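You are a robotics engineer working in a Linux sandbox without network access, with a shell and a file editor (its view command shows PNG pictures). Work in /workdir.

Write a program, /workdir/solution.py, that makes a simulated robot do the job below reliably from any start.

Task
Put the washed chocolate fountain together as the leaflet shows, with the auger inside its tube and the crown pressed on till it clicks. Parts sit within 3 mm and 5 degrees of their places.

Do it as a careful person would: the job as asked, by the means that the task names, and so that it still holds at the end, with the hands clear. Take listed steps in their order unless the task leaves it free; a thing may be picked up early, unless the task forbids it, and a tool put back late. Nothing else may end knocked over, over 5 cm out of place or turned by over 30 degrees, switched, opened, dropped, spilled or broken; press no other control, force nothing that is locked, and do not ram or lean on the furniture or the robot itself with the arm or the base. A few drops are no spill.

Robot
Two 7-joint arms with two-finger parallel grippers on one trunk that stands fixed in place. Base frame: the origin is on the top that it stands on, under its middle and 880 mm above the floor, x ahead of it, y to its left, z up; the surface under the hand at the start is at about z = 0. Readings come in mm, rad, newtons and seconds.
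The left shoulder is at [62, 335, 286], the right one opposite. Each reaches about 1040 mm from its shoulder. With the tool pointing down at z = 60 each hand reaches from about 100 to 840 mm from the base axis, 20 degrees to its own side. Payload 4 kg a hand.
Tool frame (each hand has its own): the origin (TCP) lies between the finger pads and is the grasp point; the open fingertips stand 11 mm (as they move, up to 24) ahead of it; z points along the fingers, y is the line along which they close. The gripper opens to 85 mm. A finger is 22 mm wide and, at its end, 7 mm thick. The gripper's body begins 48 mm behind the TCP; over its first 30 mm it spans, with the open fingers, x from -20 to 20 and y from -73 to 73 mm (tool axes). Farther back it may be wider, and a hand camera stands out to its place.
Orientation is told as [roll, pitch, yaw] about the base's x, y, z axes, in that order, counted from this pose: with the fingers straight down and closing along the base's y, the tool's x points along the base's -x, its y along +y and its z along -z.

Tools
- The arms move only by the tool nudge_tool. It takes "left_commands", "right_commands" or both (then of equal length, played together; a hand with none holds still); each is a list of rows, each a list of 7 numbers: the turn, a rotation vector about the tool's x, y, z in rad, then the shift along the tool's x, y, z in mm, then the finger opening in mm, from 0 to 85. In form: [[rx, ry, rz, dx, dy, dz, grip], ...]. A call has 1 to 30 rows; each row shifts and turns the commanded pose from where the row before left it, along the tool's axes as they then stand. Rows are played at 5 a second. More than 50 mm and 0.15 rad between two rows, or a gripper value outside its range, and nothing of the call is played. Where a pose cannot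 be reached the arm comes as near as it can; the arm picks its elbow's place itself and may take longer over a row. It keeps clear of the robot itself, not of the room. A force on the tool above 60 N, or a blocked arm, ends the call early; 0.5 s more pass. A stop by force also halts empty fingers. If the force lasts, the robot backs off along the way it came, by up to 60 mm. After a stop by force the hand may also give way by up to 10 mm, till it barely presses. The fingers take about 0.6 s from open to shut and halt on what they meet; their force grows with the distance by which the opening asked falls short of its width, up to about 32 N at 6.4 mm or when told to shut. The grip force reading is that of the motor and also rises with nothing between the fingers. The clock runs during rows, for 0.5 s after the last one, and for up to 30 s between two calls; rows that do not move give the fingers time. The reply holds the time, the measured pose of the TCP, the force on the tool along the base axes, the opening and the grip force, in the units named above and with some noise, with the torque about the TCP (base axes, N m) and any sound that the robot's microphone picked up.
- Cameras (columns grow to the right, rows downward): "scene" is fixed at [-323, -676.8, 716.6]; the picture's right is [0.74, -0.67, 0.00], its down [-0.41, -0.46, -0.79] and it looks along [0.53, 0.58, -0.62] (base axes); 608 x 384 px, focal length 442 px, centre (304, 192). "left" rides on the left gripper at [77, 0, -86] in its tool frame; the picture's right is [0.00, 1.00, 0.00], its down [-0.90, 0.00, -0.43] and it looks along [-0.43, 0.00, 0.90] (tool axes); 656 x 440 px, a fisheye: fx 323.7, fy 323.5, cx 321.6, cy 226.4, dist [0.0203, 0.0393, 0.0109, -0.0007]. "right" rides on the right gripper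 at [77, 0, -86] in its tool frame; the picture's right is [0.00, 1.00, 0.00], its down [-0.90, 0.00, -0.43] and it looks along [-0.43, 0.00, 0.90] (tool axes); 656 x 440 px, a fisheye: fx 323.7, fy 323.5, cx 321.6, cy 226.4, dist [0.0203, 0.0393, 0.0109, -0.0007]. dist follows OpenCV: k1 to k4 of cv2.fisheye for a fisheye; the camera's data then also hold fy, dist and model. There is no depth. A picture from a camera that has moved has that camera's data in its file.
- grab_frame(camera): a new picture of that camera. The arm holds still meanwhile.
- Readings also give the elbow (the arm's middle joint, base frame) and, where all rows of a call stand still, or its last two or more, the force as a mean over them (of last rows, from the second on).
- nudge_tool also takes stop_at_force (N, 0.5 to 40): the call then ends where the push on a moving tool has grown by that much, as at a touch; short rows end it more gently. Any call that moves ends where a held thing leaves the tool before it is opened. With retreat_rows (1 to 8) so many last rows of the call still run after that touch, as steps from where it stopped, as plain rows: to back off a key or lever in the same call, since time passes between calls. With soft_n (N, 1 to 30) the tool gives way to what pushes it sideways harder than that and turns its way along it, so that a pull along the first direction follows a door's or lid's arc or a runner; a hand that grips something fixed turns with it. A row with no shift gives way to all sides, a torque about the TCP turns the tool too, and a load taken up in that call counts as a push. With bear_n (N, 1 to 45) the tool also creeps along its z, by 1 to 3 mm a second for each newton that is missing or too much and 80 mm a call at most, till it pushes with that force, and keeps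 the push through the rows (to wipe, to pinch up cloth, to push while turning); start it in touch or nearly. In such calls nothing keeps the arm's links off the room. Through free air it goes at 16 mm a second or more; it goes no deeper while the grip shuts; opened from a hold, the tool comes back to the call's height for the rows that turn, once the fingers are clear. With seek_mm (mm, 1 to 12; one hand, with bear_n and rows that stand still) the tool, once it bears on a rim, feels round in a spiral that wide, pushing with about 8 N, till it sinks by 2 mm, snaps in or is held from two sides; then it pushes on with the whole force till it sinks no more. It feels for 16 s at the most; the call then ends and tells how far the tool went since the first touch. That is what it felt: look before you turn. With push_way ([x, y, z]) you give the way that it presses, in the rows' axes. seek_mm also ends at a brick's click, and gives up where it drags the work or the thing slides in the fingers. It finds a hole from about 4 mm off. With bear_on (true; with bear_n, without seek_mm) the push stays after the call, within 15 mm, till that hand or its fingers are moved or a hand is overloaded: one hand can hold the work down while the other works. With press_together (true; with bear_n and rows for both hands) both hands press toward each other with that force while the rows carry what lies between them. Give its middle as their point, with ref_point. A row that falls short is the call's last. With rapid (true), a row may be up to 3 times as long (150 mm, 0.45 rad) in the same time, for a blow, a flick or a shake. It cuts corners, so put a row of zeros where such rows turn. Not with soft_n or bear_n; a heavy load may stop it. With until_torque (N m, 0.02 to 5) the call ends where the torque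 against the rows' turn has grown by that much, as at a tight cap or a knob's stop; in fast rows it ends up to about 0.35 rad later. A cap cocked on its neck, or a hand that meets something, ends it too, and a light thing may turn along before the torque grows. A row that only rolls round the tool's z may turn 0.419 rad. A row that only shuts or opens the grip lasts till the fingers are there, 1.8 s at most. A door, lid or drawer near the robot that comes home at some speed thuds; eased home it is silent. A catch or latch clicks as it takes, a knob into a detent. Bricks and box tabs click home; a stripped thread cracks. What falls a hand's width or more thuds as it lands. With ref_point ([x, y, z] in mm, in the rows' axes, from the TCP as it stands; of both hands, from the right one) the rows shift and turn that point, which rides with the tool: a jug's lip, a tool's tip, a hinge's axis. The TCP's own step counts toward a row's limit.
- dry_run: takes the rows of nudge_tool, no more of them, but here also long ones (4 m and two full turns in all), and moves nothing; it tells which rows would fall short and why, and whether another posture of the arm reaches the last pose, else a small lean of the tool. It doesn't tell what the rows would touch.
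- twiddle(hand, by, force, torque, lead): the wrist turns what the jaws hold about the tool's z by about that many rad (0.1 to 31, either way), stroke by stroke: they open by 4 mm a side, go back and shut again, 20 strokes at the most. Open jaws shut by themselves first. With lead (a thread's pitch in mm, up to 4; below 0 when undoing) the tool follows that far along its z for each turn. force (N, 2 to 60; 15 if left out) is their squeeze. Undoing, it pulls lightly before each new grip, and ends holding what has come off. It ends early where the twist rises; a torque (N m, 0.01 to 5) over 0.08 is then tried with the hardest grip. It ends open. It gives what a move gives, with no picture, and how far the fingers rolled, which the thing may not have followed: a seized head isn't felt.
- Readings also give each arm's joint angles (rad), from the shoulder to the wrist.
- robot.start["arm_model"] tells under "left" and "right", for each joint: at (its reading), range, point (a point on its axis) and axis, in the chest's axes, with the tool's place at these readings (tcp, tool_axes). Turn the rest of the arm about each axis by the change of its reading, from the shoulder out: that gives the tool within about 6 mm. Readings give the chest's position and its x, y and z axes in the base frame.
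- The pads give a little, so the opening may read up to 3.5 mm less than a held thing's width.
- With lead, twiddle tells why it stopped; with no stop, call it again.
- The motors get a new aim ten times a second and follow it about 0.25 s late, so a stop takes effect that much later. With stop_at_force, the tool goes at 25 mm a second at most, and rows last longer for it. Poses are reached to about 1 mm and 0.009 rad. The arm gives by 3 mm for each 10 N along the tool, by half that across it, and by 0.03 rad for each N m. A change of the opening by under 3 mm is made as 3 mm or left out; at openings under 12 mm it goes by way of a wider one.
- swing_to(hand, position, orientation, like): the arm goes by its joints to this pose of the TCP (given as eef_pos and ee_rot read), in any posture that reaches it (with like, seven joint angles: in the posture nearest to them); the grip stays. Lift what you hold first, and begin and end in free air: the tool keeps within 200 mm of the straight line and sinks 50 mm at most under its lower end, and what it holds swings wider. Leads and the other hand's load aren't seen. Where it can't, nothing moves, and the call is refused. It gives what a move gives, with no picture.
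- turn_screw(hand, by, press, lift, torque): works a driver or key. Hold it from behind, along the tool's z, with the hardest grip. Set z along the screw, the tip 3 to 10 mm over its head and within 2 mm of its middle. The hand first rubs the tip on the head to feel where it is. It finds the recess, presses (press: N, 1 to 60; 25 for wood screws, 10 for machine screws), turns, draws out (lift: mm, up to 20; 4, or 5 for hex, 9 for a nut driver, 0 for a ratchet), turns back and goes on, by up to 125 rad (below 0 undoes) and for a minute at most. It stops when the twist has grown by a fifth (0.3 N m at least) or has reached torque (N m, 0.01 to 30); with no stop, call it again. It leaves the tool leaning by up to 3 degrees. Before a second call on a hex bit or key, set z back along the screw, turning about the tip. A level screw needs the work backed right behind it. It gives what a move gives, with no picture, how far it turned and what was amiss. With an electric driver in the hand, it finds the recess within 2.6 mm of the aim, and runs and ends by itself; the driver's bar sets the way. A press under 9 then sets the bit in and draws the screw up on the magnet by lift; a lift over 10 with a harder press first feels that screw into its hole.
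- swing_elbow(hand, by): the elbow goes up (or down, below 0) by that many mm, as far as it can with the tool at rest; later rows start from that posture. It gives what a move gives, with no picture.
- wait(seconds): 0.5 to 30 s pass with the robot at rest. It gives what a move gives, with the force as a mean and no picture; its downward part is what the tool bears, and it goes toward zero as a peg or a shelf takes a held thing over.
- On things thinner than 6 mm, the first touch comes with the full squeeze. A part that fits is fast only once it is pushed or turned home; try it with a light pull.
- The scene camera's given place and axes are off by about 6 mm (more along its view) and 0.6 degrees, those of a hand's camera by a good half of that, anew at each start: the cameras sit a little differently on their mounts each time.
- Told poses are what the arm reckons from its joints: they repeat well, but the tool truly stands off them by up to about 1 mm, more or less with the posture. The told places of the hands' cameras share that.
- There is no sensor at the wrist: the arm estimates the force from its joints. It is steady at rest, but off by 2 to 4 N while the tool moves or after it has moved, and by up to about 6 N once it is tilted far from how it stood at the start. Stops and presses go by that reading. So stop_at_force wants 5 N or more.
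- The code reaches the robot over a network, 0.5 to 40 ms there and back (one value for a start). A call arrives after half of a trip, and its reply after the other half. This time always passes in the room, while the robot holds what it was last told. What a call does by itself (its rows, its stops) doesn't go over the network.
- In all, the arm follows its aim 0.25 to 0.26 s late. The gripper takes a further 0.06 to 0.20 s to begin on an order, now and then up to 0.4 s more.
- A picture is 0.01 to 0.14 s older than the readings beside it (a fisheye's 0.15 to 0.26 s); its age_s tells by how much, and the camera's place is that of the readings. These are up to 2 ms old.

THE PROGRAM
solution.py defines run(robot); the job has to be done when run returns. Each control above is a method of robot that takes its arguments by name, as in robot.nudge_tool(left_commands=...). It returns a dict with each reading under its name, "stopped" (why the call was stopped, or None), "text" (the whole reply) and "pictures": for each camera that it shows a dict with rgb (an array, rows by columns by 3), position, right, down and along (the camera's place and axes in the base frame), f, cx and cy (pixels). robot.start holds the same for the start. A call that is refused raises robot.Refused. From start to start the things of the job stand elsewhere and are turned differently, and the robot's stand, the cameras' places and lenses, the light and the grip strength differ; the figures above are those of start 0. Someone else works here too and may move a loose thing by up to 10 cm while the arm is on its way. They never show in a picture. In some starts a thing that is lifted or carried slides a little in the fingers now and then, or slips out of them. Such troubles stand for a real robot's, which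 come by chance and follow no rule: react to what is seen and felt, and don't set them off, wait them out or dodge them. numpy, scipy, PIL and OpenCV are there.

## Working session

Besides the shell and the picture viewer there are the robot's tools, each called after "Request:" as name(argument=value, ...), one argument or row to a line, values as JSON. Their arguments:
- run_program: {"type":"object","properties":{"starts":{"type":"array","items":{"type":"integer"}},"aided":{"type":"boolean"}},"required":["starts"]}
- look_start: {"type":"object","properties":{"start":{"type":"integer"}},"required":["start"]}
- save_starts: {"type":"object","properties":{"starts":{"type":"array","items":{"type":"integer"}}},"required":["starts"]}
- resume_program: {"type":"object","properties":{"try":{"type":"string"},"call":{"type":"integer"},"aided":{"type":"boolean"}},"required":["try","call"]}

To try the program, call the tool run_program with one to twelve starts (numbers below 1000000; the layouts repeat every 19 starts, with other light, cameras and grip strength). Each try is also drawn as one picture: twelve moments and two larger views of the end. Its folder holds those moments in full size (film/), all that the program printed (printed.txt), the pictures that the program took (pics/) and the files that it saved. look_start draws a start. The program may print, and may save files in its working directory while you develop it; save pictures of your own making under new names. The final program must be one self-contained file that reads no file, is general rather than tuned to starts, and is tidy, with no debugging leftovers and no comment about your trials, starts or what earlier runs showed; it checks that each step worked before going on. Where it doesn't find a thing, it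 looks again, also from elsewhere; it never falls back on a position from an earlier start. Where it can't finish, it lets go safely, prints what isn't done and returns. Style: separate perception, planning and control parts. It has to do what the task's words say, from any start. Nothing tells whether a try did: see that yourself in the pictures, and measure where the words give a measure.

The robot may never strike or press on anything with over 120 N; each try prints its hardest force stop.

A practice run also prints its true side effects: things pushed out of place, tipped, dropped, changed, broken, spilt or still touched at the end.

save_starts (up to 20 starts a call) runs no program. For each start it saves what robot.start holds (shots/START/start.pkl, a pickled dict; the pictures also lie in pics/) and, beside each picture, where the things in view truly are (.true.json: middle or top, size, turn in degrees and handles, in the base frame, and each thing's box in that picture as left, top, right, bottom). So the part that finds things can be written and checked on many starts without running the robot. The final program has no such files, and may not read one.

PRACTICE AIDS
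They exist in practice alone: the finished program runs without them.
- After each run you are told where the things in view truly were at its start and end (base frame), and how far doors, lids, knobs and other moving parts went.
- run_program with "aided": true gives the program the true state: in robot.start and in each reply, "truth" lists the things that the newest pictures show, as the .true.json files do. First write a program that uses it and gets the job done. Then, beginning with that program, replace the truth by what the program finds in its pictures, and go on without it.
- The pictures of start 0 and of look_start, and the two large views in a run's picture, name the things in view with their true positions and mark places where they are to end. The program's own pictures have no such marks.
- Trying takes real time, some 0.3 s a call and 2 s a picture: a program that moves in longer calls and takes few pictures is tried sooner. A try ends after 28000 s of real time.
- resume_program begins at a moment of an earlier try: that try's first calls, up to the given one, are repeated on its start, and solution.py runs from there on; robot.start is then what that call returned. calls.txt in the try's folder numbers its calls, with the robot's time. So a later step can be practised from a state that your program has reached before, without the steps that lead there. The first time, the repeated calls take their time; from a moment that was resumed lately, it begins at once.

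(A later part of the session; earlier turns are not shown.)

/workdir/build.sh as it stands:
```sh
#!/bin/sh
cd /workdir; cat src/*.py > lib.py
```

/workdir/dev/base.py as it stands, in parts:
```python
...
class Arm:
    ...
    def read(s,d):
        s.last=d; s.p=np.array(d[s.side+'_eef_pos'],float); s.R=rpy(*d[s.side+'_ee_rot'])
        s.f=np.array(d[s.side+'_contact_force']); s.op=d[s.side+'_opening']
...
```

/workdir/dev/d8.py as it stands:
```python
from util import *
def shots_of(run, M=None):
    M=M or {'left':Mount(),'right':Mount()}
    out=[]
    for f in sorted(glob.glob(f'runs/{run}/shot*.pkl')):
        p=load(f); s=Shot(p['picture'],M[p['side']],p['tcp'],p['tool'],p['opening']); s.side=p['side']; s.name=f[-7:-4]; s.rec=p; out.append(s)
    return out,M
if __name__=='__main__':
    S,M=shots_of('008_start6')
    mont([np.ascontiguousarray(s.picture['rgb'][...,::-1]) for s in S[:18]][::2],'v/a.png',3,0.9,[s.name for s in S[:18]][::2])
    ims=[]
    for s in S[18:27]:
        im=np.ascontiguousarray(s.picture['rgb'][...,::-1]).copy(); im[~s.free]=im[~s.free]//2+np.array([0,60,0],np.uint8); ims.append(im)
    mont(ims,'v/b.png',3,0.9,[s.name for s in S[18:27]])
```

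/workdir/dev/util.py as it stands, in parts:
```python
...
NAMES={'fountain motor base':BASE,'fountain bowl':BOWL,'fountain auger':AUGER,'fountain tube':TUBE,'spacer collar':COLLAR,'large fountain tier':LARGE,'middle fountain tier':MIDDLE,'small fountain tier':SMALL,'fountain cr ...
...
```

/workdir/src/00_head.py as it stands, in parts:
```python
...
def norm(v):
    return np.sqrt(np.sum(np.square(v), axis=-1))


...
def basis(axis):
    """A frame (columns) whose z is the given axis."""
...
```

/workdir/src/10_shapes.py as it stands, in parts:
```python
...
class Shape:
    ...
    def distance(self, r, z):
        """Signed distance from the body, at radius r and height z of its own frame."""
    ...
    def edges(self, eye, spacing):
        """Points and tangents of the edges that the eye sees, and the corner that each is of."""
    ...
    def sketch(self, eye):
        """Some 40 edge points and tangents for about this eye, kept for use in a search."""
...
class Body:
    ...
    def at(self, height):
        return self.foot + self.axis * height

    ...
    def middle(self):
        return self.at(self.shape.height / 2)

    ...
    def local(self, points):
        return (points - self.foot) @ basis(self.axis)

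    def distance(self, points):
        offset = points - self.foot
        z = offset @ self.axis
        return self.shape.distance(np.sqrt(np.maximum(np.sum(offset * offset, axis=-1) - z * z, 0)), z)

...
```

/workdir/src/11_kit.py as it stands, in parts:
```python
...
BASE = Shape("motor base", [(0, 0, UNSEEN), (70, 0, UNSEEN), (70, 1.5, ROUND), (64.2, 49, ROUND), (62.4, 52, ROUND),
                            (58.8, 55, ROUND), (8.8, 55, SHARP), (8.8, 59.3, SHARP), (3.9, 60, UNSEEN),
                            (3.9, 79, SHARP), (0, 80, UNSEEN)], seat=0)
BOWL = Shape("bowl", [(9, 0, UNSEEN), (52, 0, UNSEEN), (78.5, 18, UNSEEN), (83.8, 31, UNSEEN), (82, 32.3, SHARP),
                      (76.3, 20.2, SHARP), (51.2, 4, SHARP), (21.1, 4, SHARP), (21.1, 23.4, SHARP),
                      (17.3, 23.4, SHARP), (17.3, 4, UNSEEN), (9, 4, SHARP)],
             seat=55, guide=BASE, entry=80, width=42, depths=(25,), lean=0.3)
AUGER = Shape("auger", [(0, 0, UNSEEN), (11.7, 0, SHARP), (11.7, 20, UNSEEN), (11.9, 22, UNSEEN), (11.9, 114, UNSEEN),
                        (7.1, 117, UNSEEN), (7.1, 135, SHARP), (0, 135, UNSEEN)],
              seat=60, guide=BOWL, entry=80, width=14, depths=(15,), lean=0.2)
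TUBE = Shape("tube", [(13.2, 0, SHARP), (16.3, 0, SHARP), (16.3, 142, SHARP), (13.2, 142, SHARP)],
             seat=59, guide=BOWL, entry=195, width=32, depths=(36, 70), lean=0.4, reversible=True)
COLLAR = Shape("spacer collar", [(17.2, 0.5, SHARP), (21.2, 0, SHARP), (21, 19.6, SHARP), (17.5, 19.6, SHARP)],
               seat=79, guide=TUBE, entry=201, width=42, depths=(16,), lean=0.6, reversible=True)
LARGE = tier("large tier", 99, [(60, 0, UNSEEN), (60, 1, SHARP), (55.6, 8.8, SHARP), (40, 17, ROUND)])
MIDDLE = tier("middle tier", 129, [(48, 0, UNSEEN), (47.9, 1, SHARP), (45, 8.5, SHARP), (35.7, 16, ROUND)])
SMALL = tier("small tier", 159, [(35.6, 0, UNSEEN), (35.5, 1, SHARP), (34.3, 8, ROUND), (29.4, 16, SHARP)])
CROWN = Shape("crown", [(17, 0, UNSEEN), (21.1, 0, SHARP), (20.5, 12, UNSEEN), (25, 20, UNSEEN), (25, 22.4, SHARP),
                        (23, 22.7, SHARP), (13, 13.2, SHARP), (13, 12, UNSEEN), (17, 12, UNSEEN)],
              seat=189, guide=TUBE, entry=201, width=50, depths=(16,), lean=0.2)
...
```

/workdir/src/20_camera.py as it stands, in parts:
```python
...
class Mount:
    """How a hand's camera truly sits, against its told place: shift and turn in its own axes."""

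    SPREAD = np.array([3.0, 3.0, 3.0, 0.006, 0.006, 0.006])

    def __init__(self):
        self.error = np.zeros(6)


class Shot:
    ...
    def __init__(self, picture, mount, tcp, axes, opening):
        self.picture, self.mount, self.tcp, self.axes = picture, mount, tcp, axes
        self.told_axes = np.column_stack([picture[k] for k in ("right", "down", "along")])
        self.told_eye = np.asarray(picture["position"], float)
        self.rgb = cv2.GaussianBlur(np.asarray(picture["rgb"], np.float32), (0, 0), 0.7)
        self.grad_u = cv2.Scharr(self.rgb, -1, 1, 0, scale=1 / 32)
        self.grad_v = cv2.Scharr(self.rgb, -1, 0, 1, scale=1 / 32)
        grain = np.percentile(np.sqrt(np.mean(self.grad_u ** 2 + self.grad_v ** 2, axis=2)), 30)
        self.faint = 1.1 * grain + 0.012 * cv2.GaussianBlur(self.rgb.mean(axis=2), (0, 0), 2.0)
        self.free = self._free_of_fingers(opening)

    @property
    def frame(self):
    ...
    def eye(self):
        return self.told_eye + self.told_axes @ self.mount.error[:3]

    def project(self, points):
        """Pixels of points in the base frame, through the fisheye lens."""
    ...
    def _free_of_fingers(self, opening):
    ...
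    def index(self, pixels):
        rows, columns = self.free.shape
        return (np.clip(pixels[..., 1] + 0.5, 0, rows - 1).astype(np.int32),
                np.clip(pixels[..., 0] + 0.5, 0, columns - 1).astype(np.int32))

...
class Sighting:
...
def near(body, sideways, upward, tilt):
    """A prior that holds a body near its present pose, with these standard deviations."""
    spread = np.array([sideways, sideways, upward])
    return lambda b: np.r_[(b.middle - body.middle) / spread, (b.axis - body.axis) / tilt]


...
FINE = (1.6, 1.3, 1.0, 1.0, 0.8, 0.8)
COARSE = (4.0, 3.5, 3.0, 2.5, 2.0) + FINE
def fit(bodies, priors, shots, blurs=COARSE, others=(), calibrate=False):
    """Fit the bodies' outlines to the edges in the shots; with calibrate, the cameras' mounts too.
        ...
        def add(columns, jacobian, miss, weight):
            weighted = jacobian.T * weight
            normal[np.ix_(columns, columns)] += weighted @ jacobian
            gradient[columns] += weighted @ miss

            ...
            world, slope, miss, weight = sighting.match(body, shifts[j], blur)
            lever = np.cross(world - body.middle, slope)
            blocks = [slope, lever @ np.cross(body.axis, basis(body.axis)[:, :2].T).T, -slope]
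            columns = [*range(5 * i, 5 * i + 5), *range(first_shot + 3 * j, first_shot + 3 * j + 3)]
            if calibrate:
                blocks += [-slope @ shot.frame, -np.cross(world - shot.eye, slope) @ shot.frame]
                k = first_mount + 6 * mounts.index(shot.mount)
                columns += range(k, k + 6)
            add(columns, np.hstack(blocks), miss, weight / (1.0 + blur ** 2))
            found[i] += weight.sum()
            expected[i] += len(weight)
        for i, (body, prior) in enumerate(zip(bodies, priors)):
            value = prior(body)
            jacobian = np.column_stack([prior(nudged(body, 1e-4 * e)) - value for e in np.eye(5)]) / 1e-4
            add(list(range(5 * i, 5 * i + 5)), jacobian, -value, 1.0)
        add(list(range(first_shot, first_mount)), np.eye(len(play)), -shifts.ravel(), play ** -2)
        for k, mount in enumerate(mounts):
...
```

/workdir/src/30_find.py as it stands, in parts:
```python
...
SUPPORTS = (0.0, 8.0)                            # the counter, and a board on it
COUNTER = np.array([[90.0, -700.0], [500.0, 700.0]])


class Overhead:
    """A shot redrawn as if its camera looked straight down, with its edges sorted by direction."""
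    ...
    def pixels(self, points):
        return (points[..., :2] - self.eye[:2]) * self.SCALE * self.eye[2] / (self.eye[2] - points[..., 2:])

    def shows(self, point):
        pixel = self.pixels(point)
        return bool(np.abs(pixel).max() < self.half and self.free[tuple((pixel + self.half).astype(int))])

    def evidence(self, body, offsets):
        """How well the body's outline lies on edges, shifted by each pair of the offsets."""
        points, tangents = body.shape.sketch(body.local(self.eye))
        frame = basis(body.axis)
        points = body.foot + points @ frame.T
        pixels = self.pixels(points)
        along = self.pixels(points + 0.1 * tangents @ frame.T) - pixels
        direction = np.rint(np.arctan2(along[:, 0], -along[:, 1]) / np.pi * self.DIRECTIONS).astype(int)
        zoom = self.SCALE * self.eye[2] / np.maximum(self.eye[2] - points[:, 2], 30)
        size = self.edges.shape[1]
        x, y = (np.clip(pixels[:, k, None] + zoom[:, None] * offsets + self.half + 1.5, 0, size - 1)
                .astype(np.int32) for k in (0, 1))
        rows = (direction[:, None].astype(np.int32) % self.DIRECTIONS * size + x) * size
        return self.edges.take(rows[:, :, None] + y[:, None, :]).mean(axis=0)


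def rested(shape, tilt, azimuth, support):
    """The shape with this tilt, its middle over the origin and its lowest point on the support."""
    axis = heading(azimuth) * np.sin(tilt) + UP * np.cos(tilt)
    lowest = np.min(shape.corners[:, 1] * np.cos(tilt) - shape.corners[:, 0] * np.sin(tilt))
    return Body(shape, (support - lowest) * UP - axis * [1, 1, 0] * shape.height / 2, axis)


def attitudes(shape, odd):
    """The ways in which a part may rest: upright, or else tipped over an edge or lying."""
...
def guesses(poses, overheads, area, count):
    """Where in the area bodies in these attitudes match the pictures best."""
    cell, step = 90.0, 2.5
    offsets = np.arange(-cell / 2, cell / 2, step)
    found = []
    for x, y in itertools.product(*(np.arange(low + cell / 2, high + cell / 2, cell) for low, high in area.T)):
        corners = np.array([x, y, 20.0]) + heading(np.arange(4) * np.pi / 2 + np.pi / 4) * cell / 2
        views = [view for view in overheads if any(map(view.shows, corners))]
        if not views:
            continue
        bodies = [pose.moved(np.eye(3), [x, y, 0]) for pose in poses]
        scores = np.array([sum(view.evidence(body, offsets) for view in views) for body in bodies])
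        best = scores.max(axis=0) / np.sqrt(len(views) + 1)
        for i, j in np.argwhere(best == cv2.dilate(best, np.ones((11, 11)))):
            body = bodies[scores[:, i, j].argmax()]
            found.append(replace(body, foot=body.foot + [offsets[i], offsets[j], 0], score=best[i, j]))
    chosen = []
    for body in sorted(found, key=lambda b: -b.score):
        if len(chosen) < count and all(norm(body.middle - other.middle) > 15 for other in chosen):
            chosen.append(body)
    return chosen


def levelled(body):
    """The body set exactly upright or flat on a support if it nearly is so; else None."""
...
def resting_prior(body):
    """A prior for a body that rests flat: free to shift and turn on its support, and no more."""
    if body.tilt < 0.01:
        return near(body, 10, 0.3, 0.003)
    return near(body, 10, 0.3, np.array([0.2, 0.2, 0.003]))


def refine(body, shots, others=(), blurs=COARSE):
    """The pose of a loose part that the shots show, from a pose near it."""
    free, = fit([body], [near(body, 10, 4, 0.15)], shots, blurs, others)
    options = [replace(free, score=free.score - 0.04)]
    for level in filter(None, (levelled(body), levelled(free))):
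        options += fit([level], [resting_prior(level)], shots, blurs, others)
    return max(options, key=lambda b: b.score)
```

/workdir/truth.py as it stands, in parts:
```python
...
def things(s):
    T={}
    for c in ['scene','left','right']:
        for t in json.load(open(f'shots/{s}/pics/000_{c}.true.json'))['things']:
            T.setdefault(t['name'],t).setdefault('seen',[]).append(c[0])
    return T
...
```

View /workdir/v/a.png

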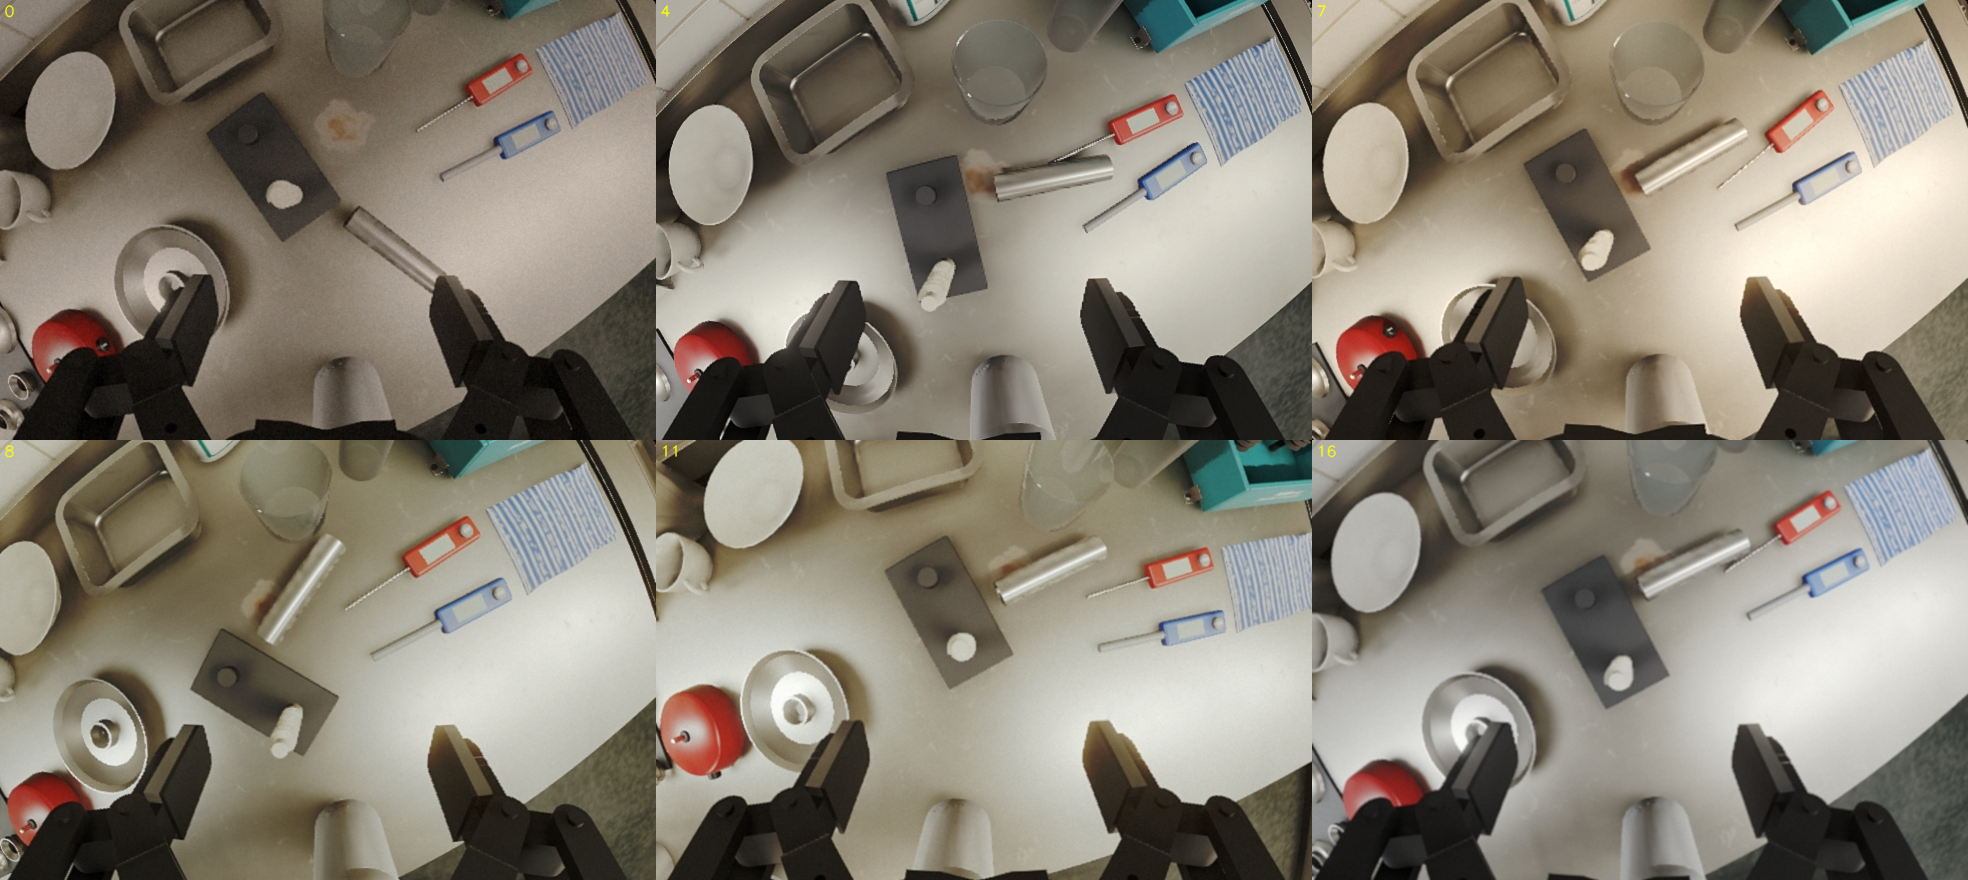

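```bash
cd /workdir && python3 - <<'EOF'
p='/workdir/src/30_find.py'; s=open(p).read()
i=s.index('    def evidence('); j=s.index('def rested(')
s=s[:i]+'''    def evidence(self, body, offsets):
        """How well the outline lies on edges, on all four sides, shifted by each pair of the offsets."""
        points, tangents = body.shape.sketch(body.local(self.eye))
        frame = basis(body.axis)
        points = body.foot + points @ frame.T
        pixels, (foot, top) = self.pixels(points), self.pixels(np.array([body.foot, body.top]))
        normals = (self.pixels(points + 0.1 * tangents @ frame.T) - pixels)[:, ::-1] * [1, -1]
        normals[np.sum(normals * (pixels - (foot + top) / 2), axis=1) < 0] *= -1
        angles = np.arctan2(normals[:, 1], normals[:, 0])
        sides = np.rint((angles - np.arctan2(*(top - foot)[::-1])) * 2 / np.pi) % 4 == np.arange(4)[:, None]
        layers = np.rint(angles / np.pi * self.DIRECTIONS).astype(np.int32) % self.DIRECTIONS
        zoom = self.SCALE * self.eye[2] / np.maximum(self.eye[2] - points[:, 2], 30)
        size = self.edges.shape[1]
        x, y = (np.clip(pixels[:, k, None] + zoom[:, None] * offsets + self.half + 1.5, 0, size - 1)
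                .astype(np.int32) for k in (0, 1))
        met = self.edges.take(((layers[:, None] * size + x) * size)[:, :, None] + y[:, None, :])
        by_side = (sides / (sides.sum(axis=1, keepdims=True) + 1)).astype(np.float32) @ met.reshape(len(x), -1)
        return np.sqrt(np.maximum(by_side, 0)).mean(axis=0).reshape(met.shape[1:]) ** 2


'''+s[j:]
s=s.replace("best = scores.max(axis=0) / np.sqrt(len(views) + 1)","best = scores.max(axis=0) / (len(views) + 1)")
s+='''

def clashes(body, other):
    """Whether two loose parts could not both be where they seem to be."""
    reach = max(body.shape.radius, other.shape.radius)
    return max(body.tilt, other.tilt) < 0.7 and norm((body.middle - other.middle)[:2]) < reach


def find(shape, shots, overheads, others, area=COUNTER):
    """Poses of a loose part that the shots speak for, best first."""
    found = []
    for odd in (False, True):
        if any(body.score > SURE for body in found):
            break
        rough = [body for body in guesses(attitudes(shape, odd), overheads, area, 12)
                 if not any(clashes(body, other) for other in others)]
        found += [refine(body, shots, others) for body in rough[:3]]
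    return sorted((b for b in found if not any(clashes(b, other) for other in others)), key=lambda b: -b.score)
'''
s=s.replace("COUNTER = np.array([[90.0, -700.0], [500.0, 700.0]])\n","COUNTER = np.array([[100.0, -675.0], [505.0, 675.0]])\nSURE, LIKELY = 0.5, 0.33                         # shares of a part's edges that have to be found\n")
s=s.replace("cell, step = 90.0, 2.5","cell, step = 81.0, 2.25")
open(p,'w').write(s)
p='/workdir/src/20_camera.py'; s=open(p).read()
s=s.replace("add(columns, np.hstack(blocks), miss, weight / (1.0 + blur ** 2))","add(columns, np.hstack(blocks), miss, weight * min(1, 40 / len(weight)) / (1.0 + blur ** 2))")
open(p,'w').write(s)
EOF
./build.sh
cat > dev/tdet.py <<'EOF'
from d8 import *
import sys
RUN={s:(f'009_start{s}' if s in (5,7,11,12) else f'010_start{s}') for s in (0,1,2,3,4,5,6,7,8,9,10,11,12,13,14,16)}
INV={v:k for k,v in NAMES.items()}
def prep(st):
    S,M=shots_of(RUN[st]); T=TR.things(st)
    for s in S:
        for t in s.rec['truth']: T.setdefault(t['name'],t)
    return S,M,T
if __name__=='__main__':
  for st in map(int,sys.argv[1:]):
    S,M,T=prep(st); t0=time.time()
    b=find(BASE,S[1:2],[Overhead(S[1])],[])[0]; sc=b.score
    b,=fit([b],[resting_prior(b)],S,(7,6,5)+COARSE,calibrate=True); m0={k:m.error.copy() for k,m in M.items()}
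    O=[Overhead(s) for s in S]; found=[b]; line=f'{st}: base {sc:.2f} '
    for sh in (BOWL,LARGE,MIDDLE,SMALL,CROWN,COLLAR,AUGER,TUBE):
        c=np.array(T[INV[sh]]['centre']); r=find(sh,S,O,found)
        wrong=[q.score for q in r if norm(q.middle-c)>15]; right=[q.score for q in r if norm(q.middle-c)<=15]
        line+=f"{sh.name[:3]}{'*' if T[INV[sh]]['tilt'] else ''} {max(right,default=0):.2f}/{max(wrong,default=0):.2f} "
        if r: found.append(r[0])
    pr=[resting_prior(b) if levelled(b) else near(b,10,4,.15) for b in found]
    out=fit(found,pr,S,(2.5,2)+FINE,calibrate=True)
    print(line,f'{time.time()-t0:.0f}s')
    print('     err',' '.join(f"{np.round(o.middle-T[INV[o.shape]]['centre']-[0,0,.5*(o.shape in (AUGER,CROWN))*-1],1).tolist()}" for o in out).replace(', ',','))
    print('     mounts',*[np.r_[m0[k][:3],M[k].error*[1,1,1,57,57,57]].round(1).tolist() for k in M])
EOF
(python3 dev/tdet.py 0 1 2 3 4 5 6 7 > /tmp/a.txt &  OPENBLAS_NUM_THREADS=1 python3 dev/tdet.py 8 9 10 11 12 13 14 16 > /tmp/b.txt; wait); cat /tmp/a.txt /tmp/b.txt
```

```text
0: base 0.68 bow 0.65/0.18 lar 0.64/0.20 mid 0.67/0.21 sma 0.65/0.26 cro 0.64/0.26 spa 0.56/0.19 aug 0.60/0.27 tub* 0.00/0.26  19s
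     err [0.5,-1.4,-1.9] [0.7,-1.5,-0.3] [2.4,0.6,-3.9] [1.5,-0.7,-2.4] [1.1,0.5,-3.7] [1.2,-1.0,-0.6] [1.2,1.6,-4.9] [-0.1,-2.5,0.2] [124.7,-201.5,55.0]
     mounts [2.1, 0.9, -1.1, 2.3, 0.3, -1.8, -0.2, -0.1, 0.0] [-1.4, 1.3, -0.2, -1.6, 1.2, -0.5, -0.0, 0.1, -0.3]
1: base 0.62 bow 0.59/0.17 lar 0.48/0.20 mid 0.64/0.22 sma 0.57/0.22 cro 0.53/0.22 spa* 0.44/0.20 aug 0.48/0.34 tub 0.52/0.29  28s
     err [-0.3,-0.3,-0.2] [0.2,-0.4,0.2] [0.1,1.2,0.0] [0.3,0.9,0.1] [-0.2,0.7,0.0] [-0.0,0.8,0.0] [-0.0,1.5,-0.3] [0.9,-1.1,0.2] [0.2,-1.1,-0.2]
     mounts [3.0, -2.6, -0.6, 2.3, -3.6, -0.1, -0.1, 0.3, 0.1] [1.0, 3.0, -4.3, 1.3, 3.5, -4.1, -0.1, -0.1, -0.1]
2: base 0.64 bow 0.62/0.17 lar 0.54/0.20 mid 0.65/0.21 sma 0.62/0.23 cro 0.55/0.21 spa 0.56/0.16 aug 0.28/0.63 tub 0.55/0.27  25s
     err [0.8,0.0,0.8] [0.9,-0.4,0.6] [0.6,1.4,0.2] [1.4,1.0,0.4] [0.8,1.0,0.1] [0.7,0.6,0.2] [0.6,1.6,-0.1] [96.1,423.7,-48.4] [0.8,0.0,3.0]
     mounts [-2.4, -0.3, -1.4, -3.3, -1.4, -0.5, -0.6, -0.0, 0.1] [0.9, 1.9, -3.2, 1.5, 2.2, -2.3, 0.0, 0.0, -0.1]
3: base 0.60 bow 0.50/0.15 lar 0.56/0.19 mid 0.64/0.16 sma 0.58/0.28 cro 0.52/0.26 spa 0.60/0.20 aug 0.41/0.30 tub 0.54/0.27  23s
     err [-0.3,0.4,-3.6] [-0.2,0.1,-3.8] [0.2,1.4,-3.1] [0.5,0.6,-3.1] [0.7,0.8,-2.7] [0.6,1.1,-0.4] [0.4,0.6,-0.6] [-0.7,-4.3,-6.4] [-0.7,-1.2,-2.9]
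     mounts [2.0, 1.6, -2.8, 1.4, 1.6, -3.7, -0.3, 0.3, -0.2] [-0.9, 0.5, 10.8, -0.1, 0.6, 10.4, 0.2, 0.3, 0.1]
4: base 0.64 bow 0.59/0.15 lar 0.54/0.20 mid 0.68/0.18 sma* 0.52/0.30 cro 0.49/0.33 spa* 0.50/0.33 aug 0.45/0.64 tub* 0.49/0.28  40s
     err [-0.2,-0.7,-3.4] [0.1,-0.7,-0.5] [0.4,0.7,-3.8] [0.4,0.3,-3.7] [0.1,0.4,-3.9] [0.7,-1.3,-0.3] [-0.4,2.0,-5.3] [45.5,426.8,-49.6] [0.5,-1.9,-1.6]
     mounts [-0.5, -0.1, -0.3, -1.4, 0.3, -0.8, 0.1, 0.2, -0.6] [1.5, 0.0, 4.7, 2.1, -0.8, 3.8, -0.4, 0.0, 0.5]
5: base 0.46 bow 0.52/0.17 lar 0.57/0.22 mid 0.60/0.23 sma 0.55/0.27 cro 0.55/0.24 spa* 0.45/0.23 aug 0.00/0.35 tub 0.43/0.43  39s
     err [-0.7,-0.8,-5.0] [0.3,-0.5,-5.2] [0.2,0.3,-3.3] [0.7,0.4,-4.1] [0.2,0.2,-3.8] [1.2,-1.5,-0.3] [0.1,-0.1,-3.9] [173.2,648.7,-63.6] [0.0,-2.2,-4.6]
     mounts [1.6, 3.5, -3.6, 1.5, 3.6, -4.3, -0.1, -0.0, 0.0] [0.7, -1.5, 2.3, 0.5, -2.1, 2.3, -0.1, 0.1, -0.3]
6: base 0.60 bow 0.60/0.21 lar 0.59/0.30 mid 0.67/0.19 sma 0.59/0.25 cro 0.59/0.30 spa 0.58/0.20 aug 0.47/0.65 tub 0.59/0.14  26s
     err [0.8,-0.5,-0.2] [0.8,-0.9,0.2] [1.3,0.4,-0.0] [1.6,0.6,-0.1] [2.0,0.6,-0.2] [1.2,0.1,0.0] [1.9,0.3,-0.2] [8.0,461.3,-47.9] [0.9,-1.2,0.0]
     mounts [3.2, 1.6, -1.4, 2.8, 1.3, -1.0, -0.2, 0.1, 0.0] [0.5, 2.2, -3.1, 1.7, 1.1, -2.9, -0.2, -0.2, 0.3]
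7: base 0.68 bow 0.64/0.20 lar 0.64/0.31 mid 0.68/0.17 sma 0.57/0.19 cro 0.53/0.30 spa 0.58/0.29 aug 0.45/0.66 tub* 0.53/0.23  39s
     err [-0.2,-0.8,-0.2] [0.5,-1.0,0.4] [-0.3,1.6,-0.0] [0.3,0.8,-0.0] [0.4,1.3,-0.0] [-0.0,0.5,0.1] [-1.3,1.4,-0.1] [15.8,421.3,-47.4] [0.9,-1.7,-0.7]
     mounts [-0.4, -0.5, -1.7, -0.7, -0.7, -1.7, -0.1, -0.0, 0.0] [-0.6, 1.1, -0.2, -0.5, 0.3, -0.2, -0.3, 0.1, -0.1]
8: base 0.71 bow 0.60/0.21 lar* 0.61/0.25 mid 0.66/0.26 sma 0.59/0.33 cro 0.58/0.32 spa 0.69/0.19 aug 0.43/0.41 tub* 0.30/0.33  37s
     err [-0.8,-0.4,-1.7] [-0.1,0.0,-0.4] [0.1,-0.4,-0.5] [-0.3,-0.1,-0.4] [-0.2,-0.3,-0.2] [-0.3,0.2,-0.0] [-0.2,-0.1,-0.3] [-1.3,-1.6,0.0] [-1.6,672.4,0.2]
     mounts [7.3, 0.1, 0.3, 6.8, 0.9, -0.0, 0.1, 0.3, 0.2] [1.1, -1.8, 3.7, 1.8, -2.0, 3.5, 0.0, -0.2, -0.1]
9: base 0.61 bow 0.61/0.16 lar 0.62/0.23 mid 0.69/0.23 sma 0.66/0.23 cro 0.61/0.26 spa 0.60/0.18 aug 0.52/0.28 tub 0.39/0.32  22s
     err [0.5,-0.6,-0.2] [1.0,-0.7,0.1] [0.4,1.3,-0.2] [0.5,0.1,-0.0] [0.3,0.2,-0.2] [0.4,0.7,0.1] [-0.2,0.6,-0.2] [1.1,-1.3,0.3] [0.5,-1.0,-0.2]
     mounts [1.3, 1.0, -0.7, 1.0, 0.8, -0.4, -0.2, 0.2, -0.3] [-2.7, 1.1, -6.6, -2.5, 1.2, -6.7, 0.1, 0.0, 0.2]
10: base 0.65 bow 0.60/0.16 lar 0.60/0.27 mid 0.68/0.23 sma 0.60/0.25 cro 0.59/0.25 spa* 0.51/0.25 aug 0.53/0.38 tub 0.56/0.27  11s
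     err [-0.1,-0.4,-0.2] [0.2,-0.7,0.3] [0.7,0.6,-0.0] [1.3,0.3,0.0] [1.0,0.9,-0.2] [0.4,1.0,-0.1] [0.9,1.7,-0.3] [0.7,-0.6,0.1] [0.7,-1.4,-0.1]
     mounts [3.7, 1.6, -2.3, 2.5, 1.5, -2.1, -0.1, 0.2, 0.3] [-1.4, -2.1, -0.6, -0.8, -2.5, -0.3, 0.1, -0.0, 0.1]
11: base 0.55 bow 0.54/0.17 lar 0.54/0.20 mid 0.61/0.24 sma 0.58/0.21 cro 0.50/0.26 spa* 0.52/0.24 aug 0.52/0.30 tub* 0.48/0.28  24s
     err [0.1,-0.5,-3.3] [0.4,-0.5,-3.1] [1.6,0.1,-3.3] [1.0,0.4,-3.5] [1.0,0.3,-3.5] [1.0,-0.7,-0.6] [1.2,0.6,-3.2] [-0.7,-0.3,-0.3] [-0.9,0.5,0.3]
     mounts [-0.7, 1.0, -1.3, -1.4, 1.2, -1.6, 0.1, -0.0, 0.4] [0.2, -0.3, 2.8, 0.3, -0.9, 2.5, -0.0, 0.5, 0.1]
12: base 0.64 bow 0.58/0.17 lar 0.62/0.29 mid 0.68/0.33 sma 0.66/0.32 cro 0.62/0.29 spa 0.68/0.21 aug 0.40/0.42 tub* 0.43/0.32  36s
     err [0.2,-0.3,-0.3] [0.6,-1.4,-0.1] [1.9,0.3,0.0] [1.4,-0.5,0.0] [0.9,0.2,-0.2] [0.4,-0.1,0.0] [1.0,0.0,-0.2] [21.0,398.2,-36.9] [0.1,-0.9,0.7]
     mounts [2.7, -2.4, 1.6, 2.3, -2.7, 1.6, -0.0, 0.0, 0.4] [-0.7, 1.8, -11.3, -0.6, 2.1, -11.6, 0.0, -0.1, -0.3]
13: base 0.56 bow 0.53/0.15 lar 0.62/0.23 mid 0.63/0.19 sma 0.59/0.26 cro 0.61/0.26 spa* 0.56/0.23 aug 0.45/0.35 tub 0.43/0.28  34s
     err [0.2,-0.6,-1.8] [1.3,-1.1,-0.3] [-0.0,-0.5,-0.4] [0.2,-0.8,-0.6] [0.6,0.4,-2.3] [0.6,-0.3,-0.2] [0.1,0.8,-1.6] [1.3,-0.7,-0.1] [1.4,-1.4,-3.2]
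     mounts [3.0, -0.2, -4.1, 2.9, -0.6, -3.9, -0.2, 0.1, 0.2] [1.4, -1.6, -0.0, 0.9, -1.0, -1.6, -0.0, 0.4, -0.1]
14: base 0.67 bow 0.60/0.18 lar 0.62/0.28 mid 0.69/0.22 sma* 0.56/0.26 cro 0.62/0.29 spa* 0.56/0.22 aug 0.41/0.38 tub 0.50/0.37  35s
     err [0.8,0.7,-0.2] [0.5,-0.2,-0.0] [0.5,1.0,0.1] [0.4,0.8,0.1] [0.3,0.9,-0.4] [0.3,0.9,0.2] [-0.4,1.4,0.3] [0.4,0.0,0.2] [-0.1,-0.5,0.1]
     mounts [2.1, -0.6, 2.2, 1.2, -0.3, 2.5, -0.0, 0.2, 0.0] [-0.3, 3.2, -2.8, -0.0, 2.2, -2.8, -0.3, 0.3, 0.2]
16: base 0.65 bow 0.62/0.19 lar 0.61/0.27 mid 0.67/0.18 sma 0.64/0.24 cro 0.54/0.22 spa 0.56/0.16 aug 0.50/0.33 tub* 0.38/0.34  39s
     err [0.1,-0.0,-0.7] [0.4,-1.2,0.1] [0.6,0.7,-0.1] [0.8,0.7,-0.0] [1.0,0.2,-0.1] [0.9,0.6,0.1] [1.3,1.3,-0.2] [-1.1,-0.7,0.2] [-0.9,-2.1,-0.7]
     mounts [2.9, 0.8, 0.3, 2.8, 1.7, 0.1, 0.1, -0.2, 0.1] [3.3, -1.3, 0.7, 3.2, -2.0, 0.6, -0.1, 0.5, -0.1]
```

```bash
cd /workdir && python3 - <<'EOF'
p='/workdir/src/30_find.py'; s=open(p).read()
i=s.index('def clashes('); j=s.index('def find(')
s=s[:i]+'''def clashes(body, other):
    """Whether two loose parts could not both be where they seem to be."""
    if max(body.tilt, other.tilt) < 0.7:
        return norm((body.middle - other.middle)[:2]) < max(body.shape.radius, other.shape.radius)
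    return other.distance(body.at(np.linspace(0, body.shape.height, 12)[:, None])).min() < 4


def tone(body, shots):
    """How bright a long part looks along its axis, against the pictures as a whole."""
    points = body.at(np.linspace(0.12, 0.88, 16)[:, None] * body.shape.height)
    shares = [shot.rgb[shot.index(shot.project(points))].mean(axis=1)[shot.shows(points)] / shot.brightness
              for shot in shots]
    return np.percentile(np.concatenate(shares), 20) if sum(map(len, shares)) else 0.0


'''+s[j:]
open(p,'w').write(s)
p='/workdir/src/20_camera.py'; s=open(p).read()
s=s.replace("SPREAD = np.array([3.0, 3.0, 3.0, 0.006, 0.006, 0.006])","SPREAD = np.array([3.0, 3.0, 6.0, 0.006, 0.006, 0.006])")
s=s.replace("        self.free = self._free_of_fingers(opening)\n","        self.free = self._free_of_fingers(opening)\n        self.brightness = np.median(self.rgb.mean(axis=2)[self.free])\n")
open(p,'w').write(s)
EOF
./build.sh
cat > dev/tdet2.py <<'EOF'
from tdet import *
for st in map(int,sys.argv[1:]):
    S,M,T=prep(st); t0=time.time()
    b=guesses(attitudes(BASE,False)[:1],[Overhead(S[1])],COUNTER,1)[0]
    b,=fit([b],[resting_prior(b)],S,(7,6,5)+COARSE,calibrate=True); m0={k:m.error.copy() for k,m in M.items()}
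    O=[Overhead(s) for s in S]; found=[b]; line=f'{st}: '
    for sh in (BOWL,LARGE,MIDDLE,SMALL,CROWN,COLLAR): found.append(find(sh,S,O,found)[0])
    pr=[resting_prior(b) if levelled(b) else near(b,10,4,.15) for b in found]
    found=fit(found,pr,S,(2.5,2)+FINE,calibrate=True)
    print(st,'err',' '.join(f"{np.round(o.middle-T[INV[o.shape]]['centre']-[0,0,.5*(o.shape in (AUGER,CROWN))*-1],1).tolist()}" for o in found).replace(', ',','),'mounts',*[np.r_[M[k].error*[1,1,1,57,57,57]].round(1).tolist() for k in M])
    O=[Overhead(s) for s in S]
    lib.SURE=2
    for sh in (AUGER,TUBE):
        c=np.array(T[INV[sh]]['centre']); r=find(sh,S,O,found)
        print('    ',sh.name,' | '.join(f"{'**' if norm(q.middle-c)<15 else ''}{q.score:.2f} ({q.middle[0]:.0f},{q.middle[1]:.0f}) t{np.degrees(q.tilt):.0f} b{tone(q,S):.2f}" for q in r))
    lib.SURE=0.5
EOF
export OPENBLAS_NUM_THREADS=1; (python3 dev/tdet2.py 0 1 2 3 4 5 6 7 > /tmp/a.txt &  python3 dev/tdet2.py 8 9 10 11 12 13 14 16 > /tmp/b.txt; wait); cat /tmp/a.txt /tmp/b.txt
```

```text
0 err [0.6,-1.1,-0.1] [0.9,-1.6,0.4] [2.2,0.4,-0.5] [1.6,-0.3,-0.1] [1.2,0.4,-0.5] [1.2,-0.2,-0.0] [1.2,1.9,-2.5] mounts [2.6, 0.4, -3.7, -0.2, -0.2, -0.0] [-1.0, 1.5, -2.1, 0.0, 0.0, -0.3]
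     auger **0.59 (324,-400) t0 b1.31 | 0.37 (447,561) t91 b0.25 | 0.28 (350,-361) t90 b0.40 | 0.26 (326,-655) t4 b0.77 | 0.11 (274,-441) t0 b0.36
     tube **0.58 (202,-477) t90 b1.12 | 0.39 (354,-368) t90 b0.40 | 0.22 (175,630) t0 b0.27 | 0.21 (499,470) t90 b1.26 | 0.19 (407,567) t0 b0.33 | 0.13 (294,132) t0 b0.47
1 err [-0.3,-0.3,-0.2] [0.2,-0.4,0.2] [0.1,1.2,0.0] [0.3,0.9,0.1] [-0.2,0.7,0.0] [-0.0,0.9,0.0] [-0.0,1.6,-0.3] mounts [2.2, -3.6, -0.2, -0.1, 0.3, 0.1] [1.3, 3.4, -4.1, -0.1, -0.1, -0.1]
     auger **0.48 (294,-439) t0 b1.23 | 0.33 (421,-321) t0 b0.77 | 0.33 (446,560) t90 b0.33 | 0.31 (180,656) t90 b0.32 | 0.26 (346,-479) t90 b0.50 | 0.21 (384,-450) t0 b0.43
     tube **0.52 (426,-322) t0 b0.81 | 0.31 (328,-671) t0 b0.74 | 0.29 (451,564) t88 b0.35 | 0.13 (289,-448) t1 b1.23
2 err [0.8,0.2,-0.1] [0.9,-0.1,0.2] [0.5,1.3,0.1] [1.2,1.0,0.2] [0.8,0.9,-0.1] [0.6,0.7,0.0] [0.6,1.5,-0.1] mounts [-3.0, -1.1, 0.2, -0.6, -0.1, 0.1] [1.5, 1.9, -1.6, -0.0, -0.0, -0.1]
     auger **0.30 (241,-409) t0 b0.94 | 0.28 (254,-675) t2 b0.99 | 0.27 (358,-439) t90 b0.43 | 0.27 (179,658) t90 b0.26 | 0.24 (332,-413) t0 b0.49 | 0.15 (145,697) t72 b0.29
     tube **0.59 (266,-317) t0 b0.52 | 0.28 (327,-674) t0 b0.79 | 0.24 (501,-469) t90 b0.56 | 0.13 (263,473) t81 b1.38 | 0.09 (332,-435) t0 b0.33
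3 err [-0.2,0.3,-0.2] [-0.3,-0.1,0.2] [0.3,1.1,0.1] [0.5,0.4,0.1] [0.9,0.7,0.1] [0.3,1.6,0.1] [0.3,1.4,-0.0] mounts [0.5, 2.2, -6.6, -0.2, 0.4, -0.1] [-0.1, 0.6, 7.4, 0.2, 0.3, 0.1]
     auger **0.48 (315,-425) t0 b1.17 | 0.38 (270,556) t90 b0.99 | 0.31 (289,-342) t0 b0.62 | 0.25 (371,-459) t90 b0.49 | 0.24 (324,-663) t5 b0.80
     tube **0.58 (284,-343) t0 b0.61 | 0.36 (369,-397) t91 b0.39 | 0.27 (326,-675) t0 b0.80 | 0.24 (150,615) t0 b0.61 | 0.23 (136,627) t75 b0.31
4 err [-0.2,-0.5,-0.1] [-0.0,-1.3,0.5] [0.2,0.7,-0.1] [0.2,0.3,-0.1] [0.1,0.4,-0.5] [-0.3,0.1,-0.1] [-0.5,2.0,-1.9] mounts [-0.9, 0.4, -3.6, 0.0, 0.0, -0.6] [2.7, -0.2, 1.2, -0.3, -0.1, 0.4]
     auger **0.47 (247,-351) t0 b1.09 | 0.40 (280,-516) t78 b0.92 | 0.33 (279,-528) t90 b0.88 | 0.32 (287,-619) t0 b0.83 | 0.28 (334,-376) t1 b0.43 | 0.17 (456,27) t75 b0.52
     tube **0.53 (277,-520) t90 b1.07 | 0.32 (161,662) t73 b0.25 | 0.30 (282,-664) t78 b0.85 | 0.28 (284,-632) t0 b0.83 | 0.17 (297,-461) t0 b0.82 | 0.14 (319,215) t0 b0.60
5 err [-0.3,-0.5,-0.3] [0.5,-0.6,0.0] [0.8,1.0,0.2] [1.1,1.0,0.2] [0.5,0.8,0.1] [0.9,0.9,0.0] [0.6,0.6,-0.3] mounts [0.7, 3.1, -8.6, -0.1, 0.0, 0.0] [-0.1, -2.0, -2.4, -0.1, 0.1, -0.2]
     auger 0.35 (382,167) t90 b0.59 | 0.26 (353,-385) t0 b0.84 | 0.24 (296,-492) t0 b0.70 | 0.22 (379,200) t76 b0.59 | 0.21 (376,139) t74 b0.61 | 0.17 (333,511) t0 b0.23
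     tube **0.45 (354,-389) t0 b0.90 | 0.27 (247,666) t96 b0.48 | 0.25 (437,516) t0 b0.30 | 0.25 (108,666) t74 b0.33 | 0.17 (216,413) t9 b0.58 | 0.15 (125,396) t75 b0.96
6 err [0.7,-0.5,-0.2] [0.8,-0.9,0.2] [1.3,0.3,-0.0] [1.6,0.7,-0.0] [2.0,0.6,-0.2] [1.2,0.1,0.0] [2.0,0.3,-0.2] mounts [2.6, 1.4, -1.0, -0.2, 0.1, 0.0] [1.5, 1.1, -2.9, -0.2, -0.2, 0.3]
     auger **0.50 (262,-392) t0 b1.08 | 0.38 (357,-281) t0 b0.73 | 0.31 (286,-623) t4 b0.88 | 0.24 (282,-649) t75 b0.84 | 0.18 (283,-611) t73 b0.63
     tube **0.60 (362,-281) t0 b0.62 | 0.31 (282,-639) t75 b0.84 | 0.28 (320,-419) t91 b0.47 | 0.26 (284,-673) t73 b0.87 | 0.21 (169,612) t0 b0.28 | 0.14 (273,160) t0 b0.52
7 err [-0.2,-0.8,-0.2] [0.5,-1.1,0.4] [-0.3,1.6,-0.0] [0.3,0.8,-0.0] [0.4,1.3,-0.0] [-0.1,0.5,0.1] [-1.3,1.4,-0.1] mounts [-0.8, -0.7, -1.8, -0.1, -0.0, 0.0] [-0.5, 0.3, -0.3, -0.3, 0.1, -0.1]
     auger **0.46 (275,-372) t0 b1.08 | 0.44 (313,-532) t90 b0.94 | 0.38 (312,-510) t79 b0.94 | 0.26 (280,-651) t74 b0.90 | 0.25 (366,-375) t0 b0.41 | 0.25 (319,-431) t5 b0.47
     tube **0.53 (308,-513) t90 b1.13 | 0.46 (319,-490) t88 b0.79 | 0.27 (318,-468) t76 b0.82 | 0.23 (127,613) t0 b0.39 | 0.21 (319,-435) t0 b0.42 | 0.16 (230,468) t0 b0.63
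8 err [-0.7,-0.4,-0.2] [-0.0,-0.2,0.2] [0.3,-0.1,-0.1] [-0.0,0.2,-0.0] [-0.1,0.2,0.0] [-0.3,0.4,0.2] [-0.2,0.4,-0.1] mounts [6.6, 0.5, -1.2, 0.0, 0.3, 0.2] [1.7, -2.1, 2.5, -0.0, -0.2, -0.1]
     auger **0.41 (242,-355) t0 b1.05 | 0.39 (373,-441) t90 b0.89 | 0.35 (295,233) t90 b0.38 | 0.30 (324,-583) t0 b1.20 | 0.25 (321,-310) t0 b0.52 | 0.22 (245,-633) t70 b1.25
     tube 0.38 (246,-636) t69 b1.29 | **0.28 (370,-435) t90 b0.92 | 0.25 (326,-580) t0 b0.93 | 0.22 (328,-610) t0 b0.89 | 0.14 (279,200) t0 b0.37
9 err [0.5,-0.7,-0.1] [1.1,-1.0,0.2] [0.2,1.4,-0.1] [0.5,0.2,0.0] [0.2,0.3,-0.2] [0.4,0.7,0.1] [-0.4,0.7,-0.2] mounts [0.9, 0.8, -0.6, -0.2, 0.2, -0.3] [-2.6, 1.3, -7.1, 0.1, 0.0, 0.2]
     auger **0.52 (277,-405) t0 b1.30 | 0.31 (322,-349) t89 b0.43 | 0.28 (327,-654) t3 b0.71 | 0.27 (258,161) t90 b0.77 | 0.15 (260,152) t0 b0.72
     tube **0.40 (382,-401) t0 b0.41 | 0.24 (173,610) t0 b0.30 | 0.16 (430,240) t71 b0.46 | 0.14 (264,154) t0 b0.61 | 0.13 (249,475) t84 b1.39
10 err [-0.1,-0.4,-0.1] [0.3,-0.7,0.3] [0.7,0.7,-0.0] [1.3,0.3,0.1] [1.0,0.9,-0.2] [0.4,1.0,-0.1] [0.8,1.8,-0.3] mounts [2.5, 1.5, -2.2, -0.1, 0.2, 0.3] [-0.9, -2.4, -0.3, 0.2, -0.0, 0.0]
     auger **0.57 (327,-449) t0 b1.26 | 0.40 (390,-339) t0 b0.78 | 0.35 (204,561) t91 b0.34 | 0.29 (325,-661) t0 b0.72 | 0.18 (371,155) t72 b0.58 | 0.13 (145,699) t71 b0.31
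     tube **0.57 (395,-339) t0 b0.75 | 0.27 (329,-669) t2 b0.73 | 0.21 (123,687) t74 b0.33 | 0.16 (279,345) t76 b0.73 | 0.14 (330,-515) t90 b0.91 | 0.14 (283,114) t0 b0.51
11 err [0.4,-0.2,-0.1] [0.6,-0.1,0.0] [1.9,0.6,0.0] [1.3,0.7,-0.2] [1.3,0.6,-0.1] [1.0,0.4,-0.0] [1.6,1.1,-0.0] mounts [-1.5, 1.1, -4.7, 0.1, -0.1, 0.4] [0.7, -0.7, -0.3, -0.0, 0.4, 0.1]
     auger **0.54 (302,-411) t0 b1.20 | 0.45 (365,-530) t80 b0.88 | 0.34 (329,-666) t2 b0.76 | 0.33 (446,560) t91 b0.31 | 0.33 (362,-510) t85 b0.87 | 0.30 (355,-476) t0 b0.85
     tube **0.46 (362,-534) t90 b1.00 | 0.28 (327,-674) t0 b0.76 | 0.27 (371,-512) t90 b0.78 | 0.17 (362,561) t4 b0.46 | 0.17 (283,215) t71 b0.54 | 0.10 (286,169) t0 b0.75
12 err [0.2,-0.3,-0.2] [0.6,-1.5,-0.0] [2.0,0.4,0.1] [1.5,-0.4,0.0] [1.0,0.3,-0.1] [0.4,-0.0,0.0] [1.0,0.1,-0.1] mounts [2.2, -2.7, 1.5, -0.0, 0.0, 0.4] [-0.8, 2.1, -11.9, 0.1, -0.1, -0.3]
     auger **0.38 (273,-387) t0 b0.85 | 0.36 (250,-224) t77 b0.79 | 0.30 (331,-347) t90 b0.49 | 0.26 (325,-667) t5 b0.73 | 0.23 (363,-376) t0 b0.52
     tube **0.41 (250,-230) t73 b0.79 | 0.32 (327,-672) t0 b0.75 | 0.27 (141,623) t73 b0.30 | 0.20 (179,628) t0 b0.29 | 0.17 (409,567) t0 b0.39 | 0.16 (394,260) t73 b0.64
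13 err [0.2,-0.7,-0.3] [1.2,-1.6,0.0] [-0.0,-0.3,-0.0] [0.3,-0.7,-0.1] [0.6,-0.4,-0.1] [0.5,-0.1,0.0] [0.0,0.6,-0.5] mounts [3.1, 0.1, -4.9, -0.2, 0.1, 0.2] [0.8, -1.1, -2.8, -0.1, 0.5, -0.1]
     auger **0.60 (278,-350) t0 b1.25 | 0.33 (252,189) t90 b0.43 | 0.31 (287,-626) t3 b0.77 | 0.27 (343,-427) t0 b0.17 | 0.24 (359,-378) t90 b0.34 | 0.20 (284,-611) t74 b0.59
     tube **0.51 (337,-427) t0 b0.14 | 0.27 (157,642) t0 b0.25 | 0.26 (418,641) t0 b0.17 | 0.25 (339,-375) t88 b0.38 | 0.22 (217,395) t76 b0.89 | 0.18 (363,-378) t89 b0.43
14 err [0.8,0.7,-0.2] [0.5,-0.3,0.1] [0.5,1.0,0.1] [0.4,0.8,0.1] [0.3,0.9,-0.5] [0.3,0.9,0.2] [-0.4,1.4,0.1] mounts [1.2, -0.2, 2.6, -0.0, 0.2, 0.0] [-0.4, 2.4, -3.0, -0.3, 0.4, 0.2]
     auger **0.41 (261,-444) t0 b1.09 | 0.36 (445,559) t91 b0.29 | 0.33 (329,-666) t3 b0.77 | 0.32 (179,655) t90 b0.31 | 0.28 (177,619) t0 b0.30
     tube **0.50 (324,-466) t0 b0.08 | 0.32 (139,623) t73 b0.29 | 0.24 (175,628) t0 b0.31 | 0.17 (329,-516) t76 b0.40 | 0.17 (256,-448) t0 b1.27 | 0.15 (428,250) t77 b0.67
16 err [0.2,-0.1,-0.1] [0.4,-1.3,0.3] [0.7,0.8,0.0] [0.9,0.7,0.1] [1.0,0.2,-0.0] [0.9,0.6,0.1] [1.3,1.5,-0.1] mounts [2.6, 1.6, -0.2, 0.1, -0.2, 0.1] [3.1, -1.8, 0.3, -0.1, 0.5, -0.1]
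     auger **0.50 (278,-404) t0 b1.24 | 0.26 (292,160) t90 b0.40 | 0.26 (178,655) t90 b0.27 | 0.23 (325,-661) t0 b0.79 | 0.21 (348,-538) t74 b0.91 | 0.19 (345,-481) t0 b0.81
     tube 0.28 (352,-520) t90 b0.85 | **0.27 (351,-542) t90 b0.86 | 0.24 (327,-670) t2 b0.81 | 0.18 (175,628) t0 b0.28 | 0.17 (401,258) t71 b0.57 | 0.12 (349,-486) t0 b0.60
```

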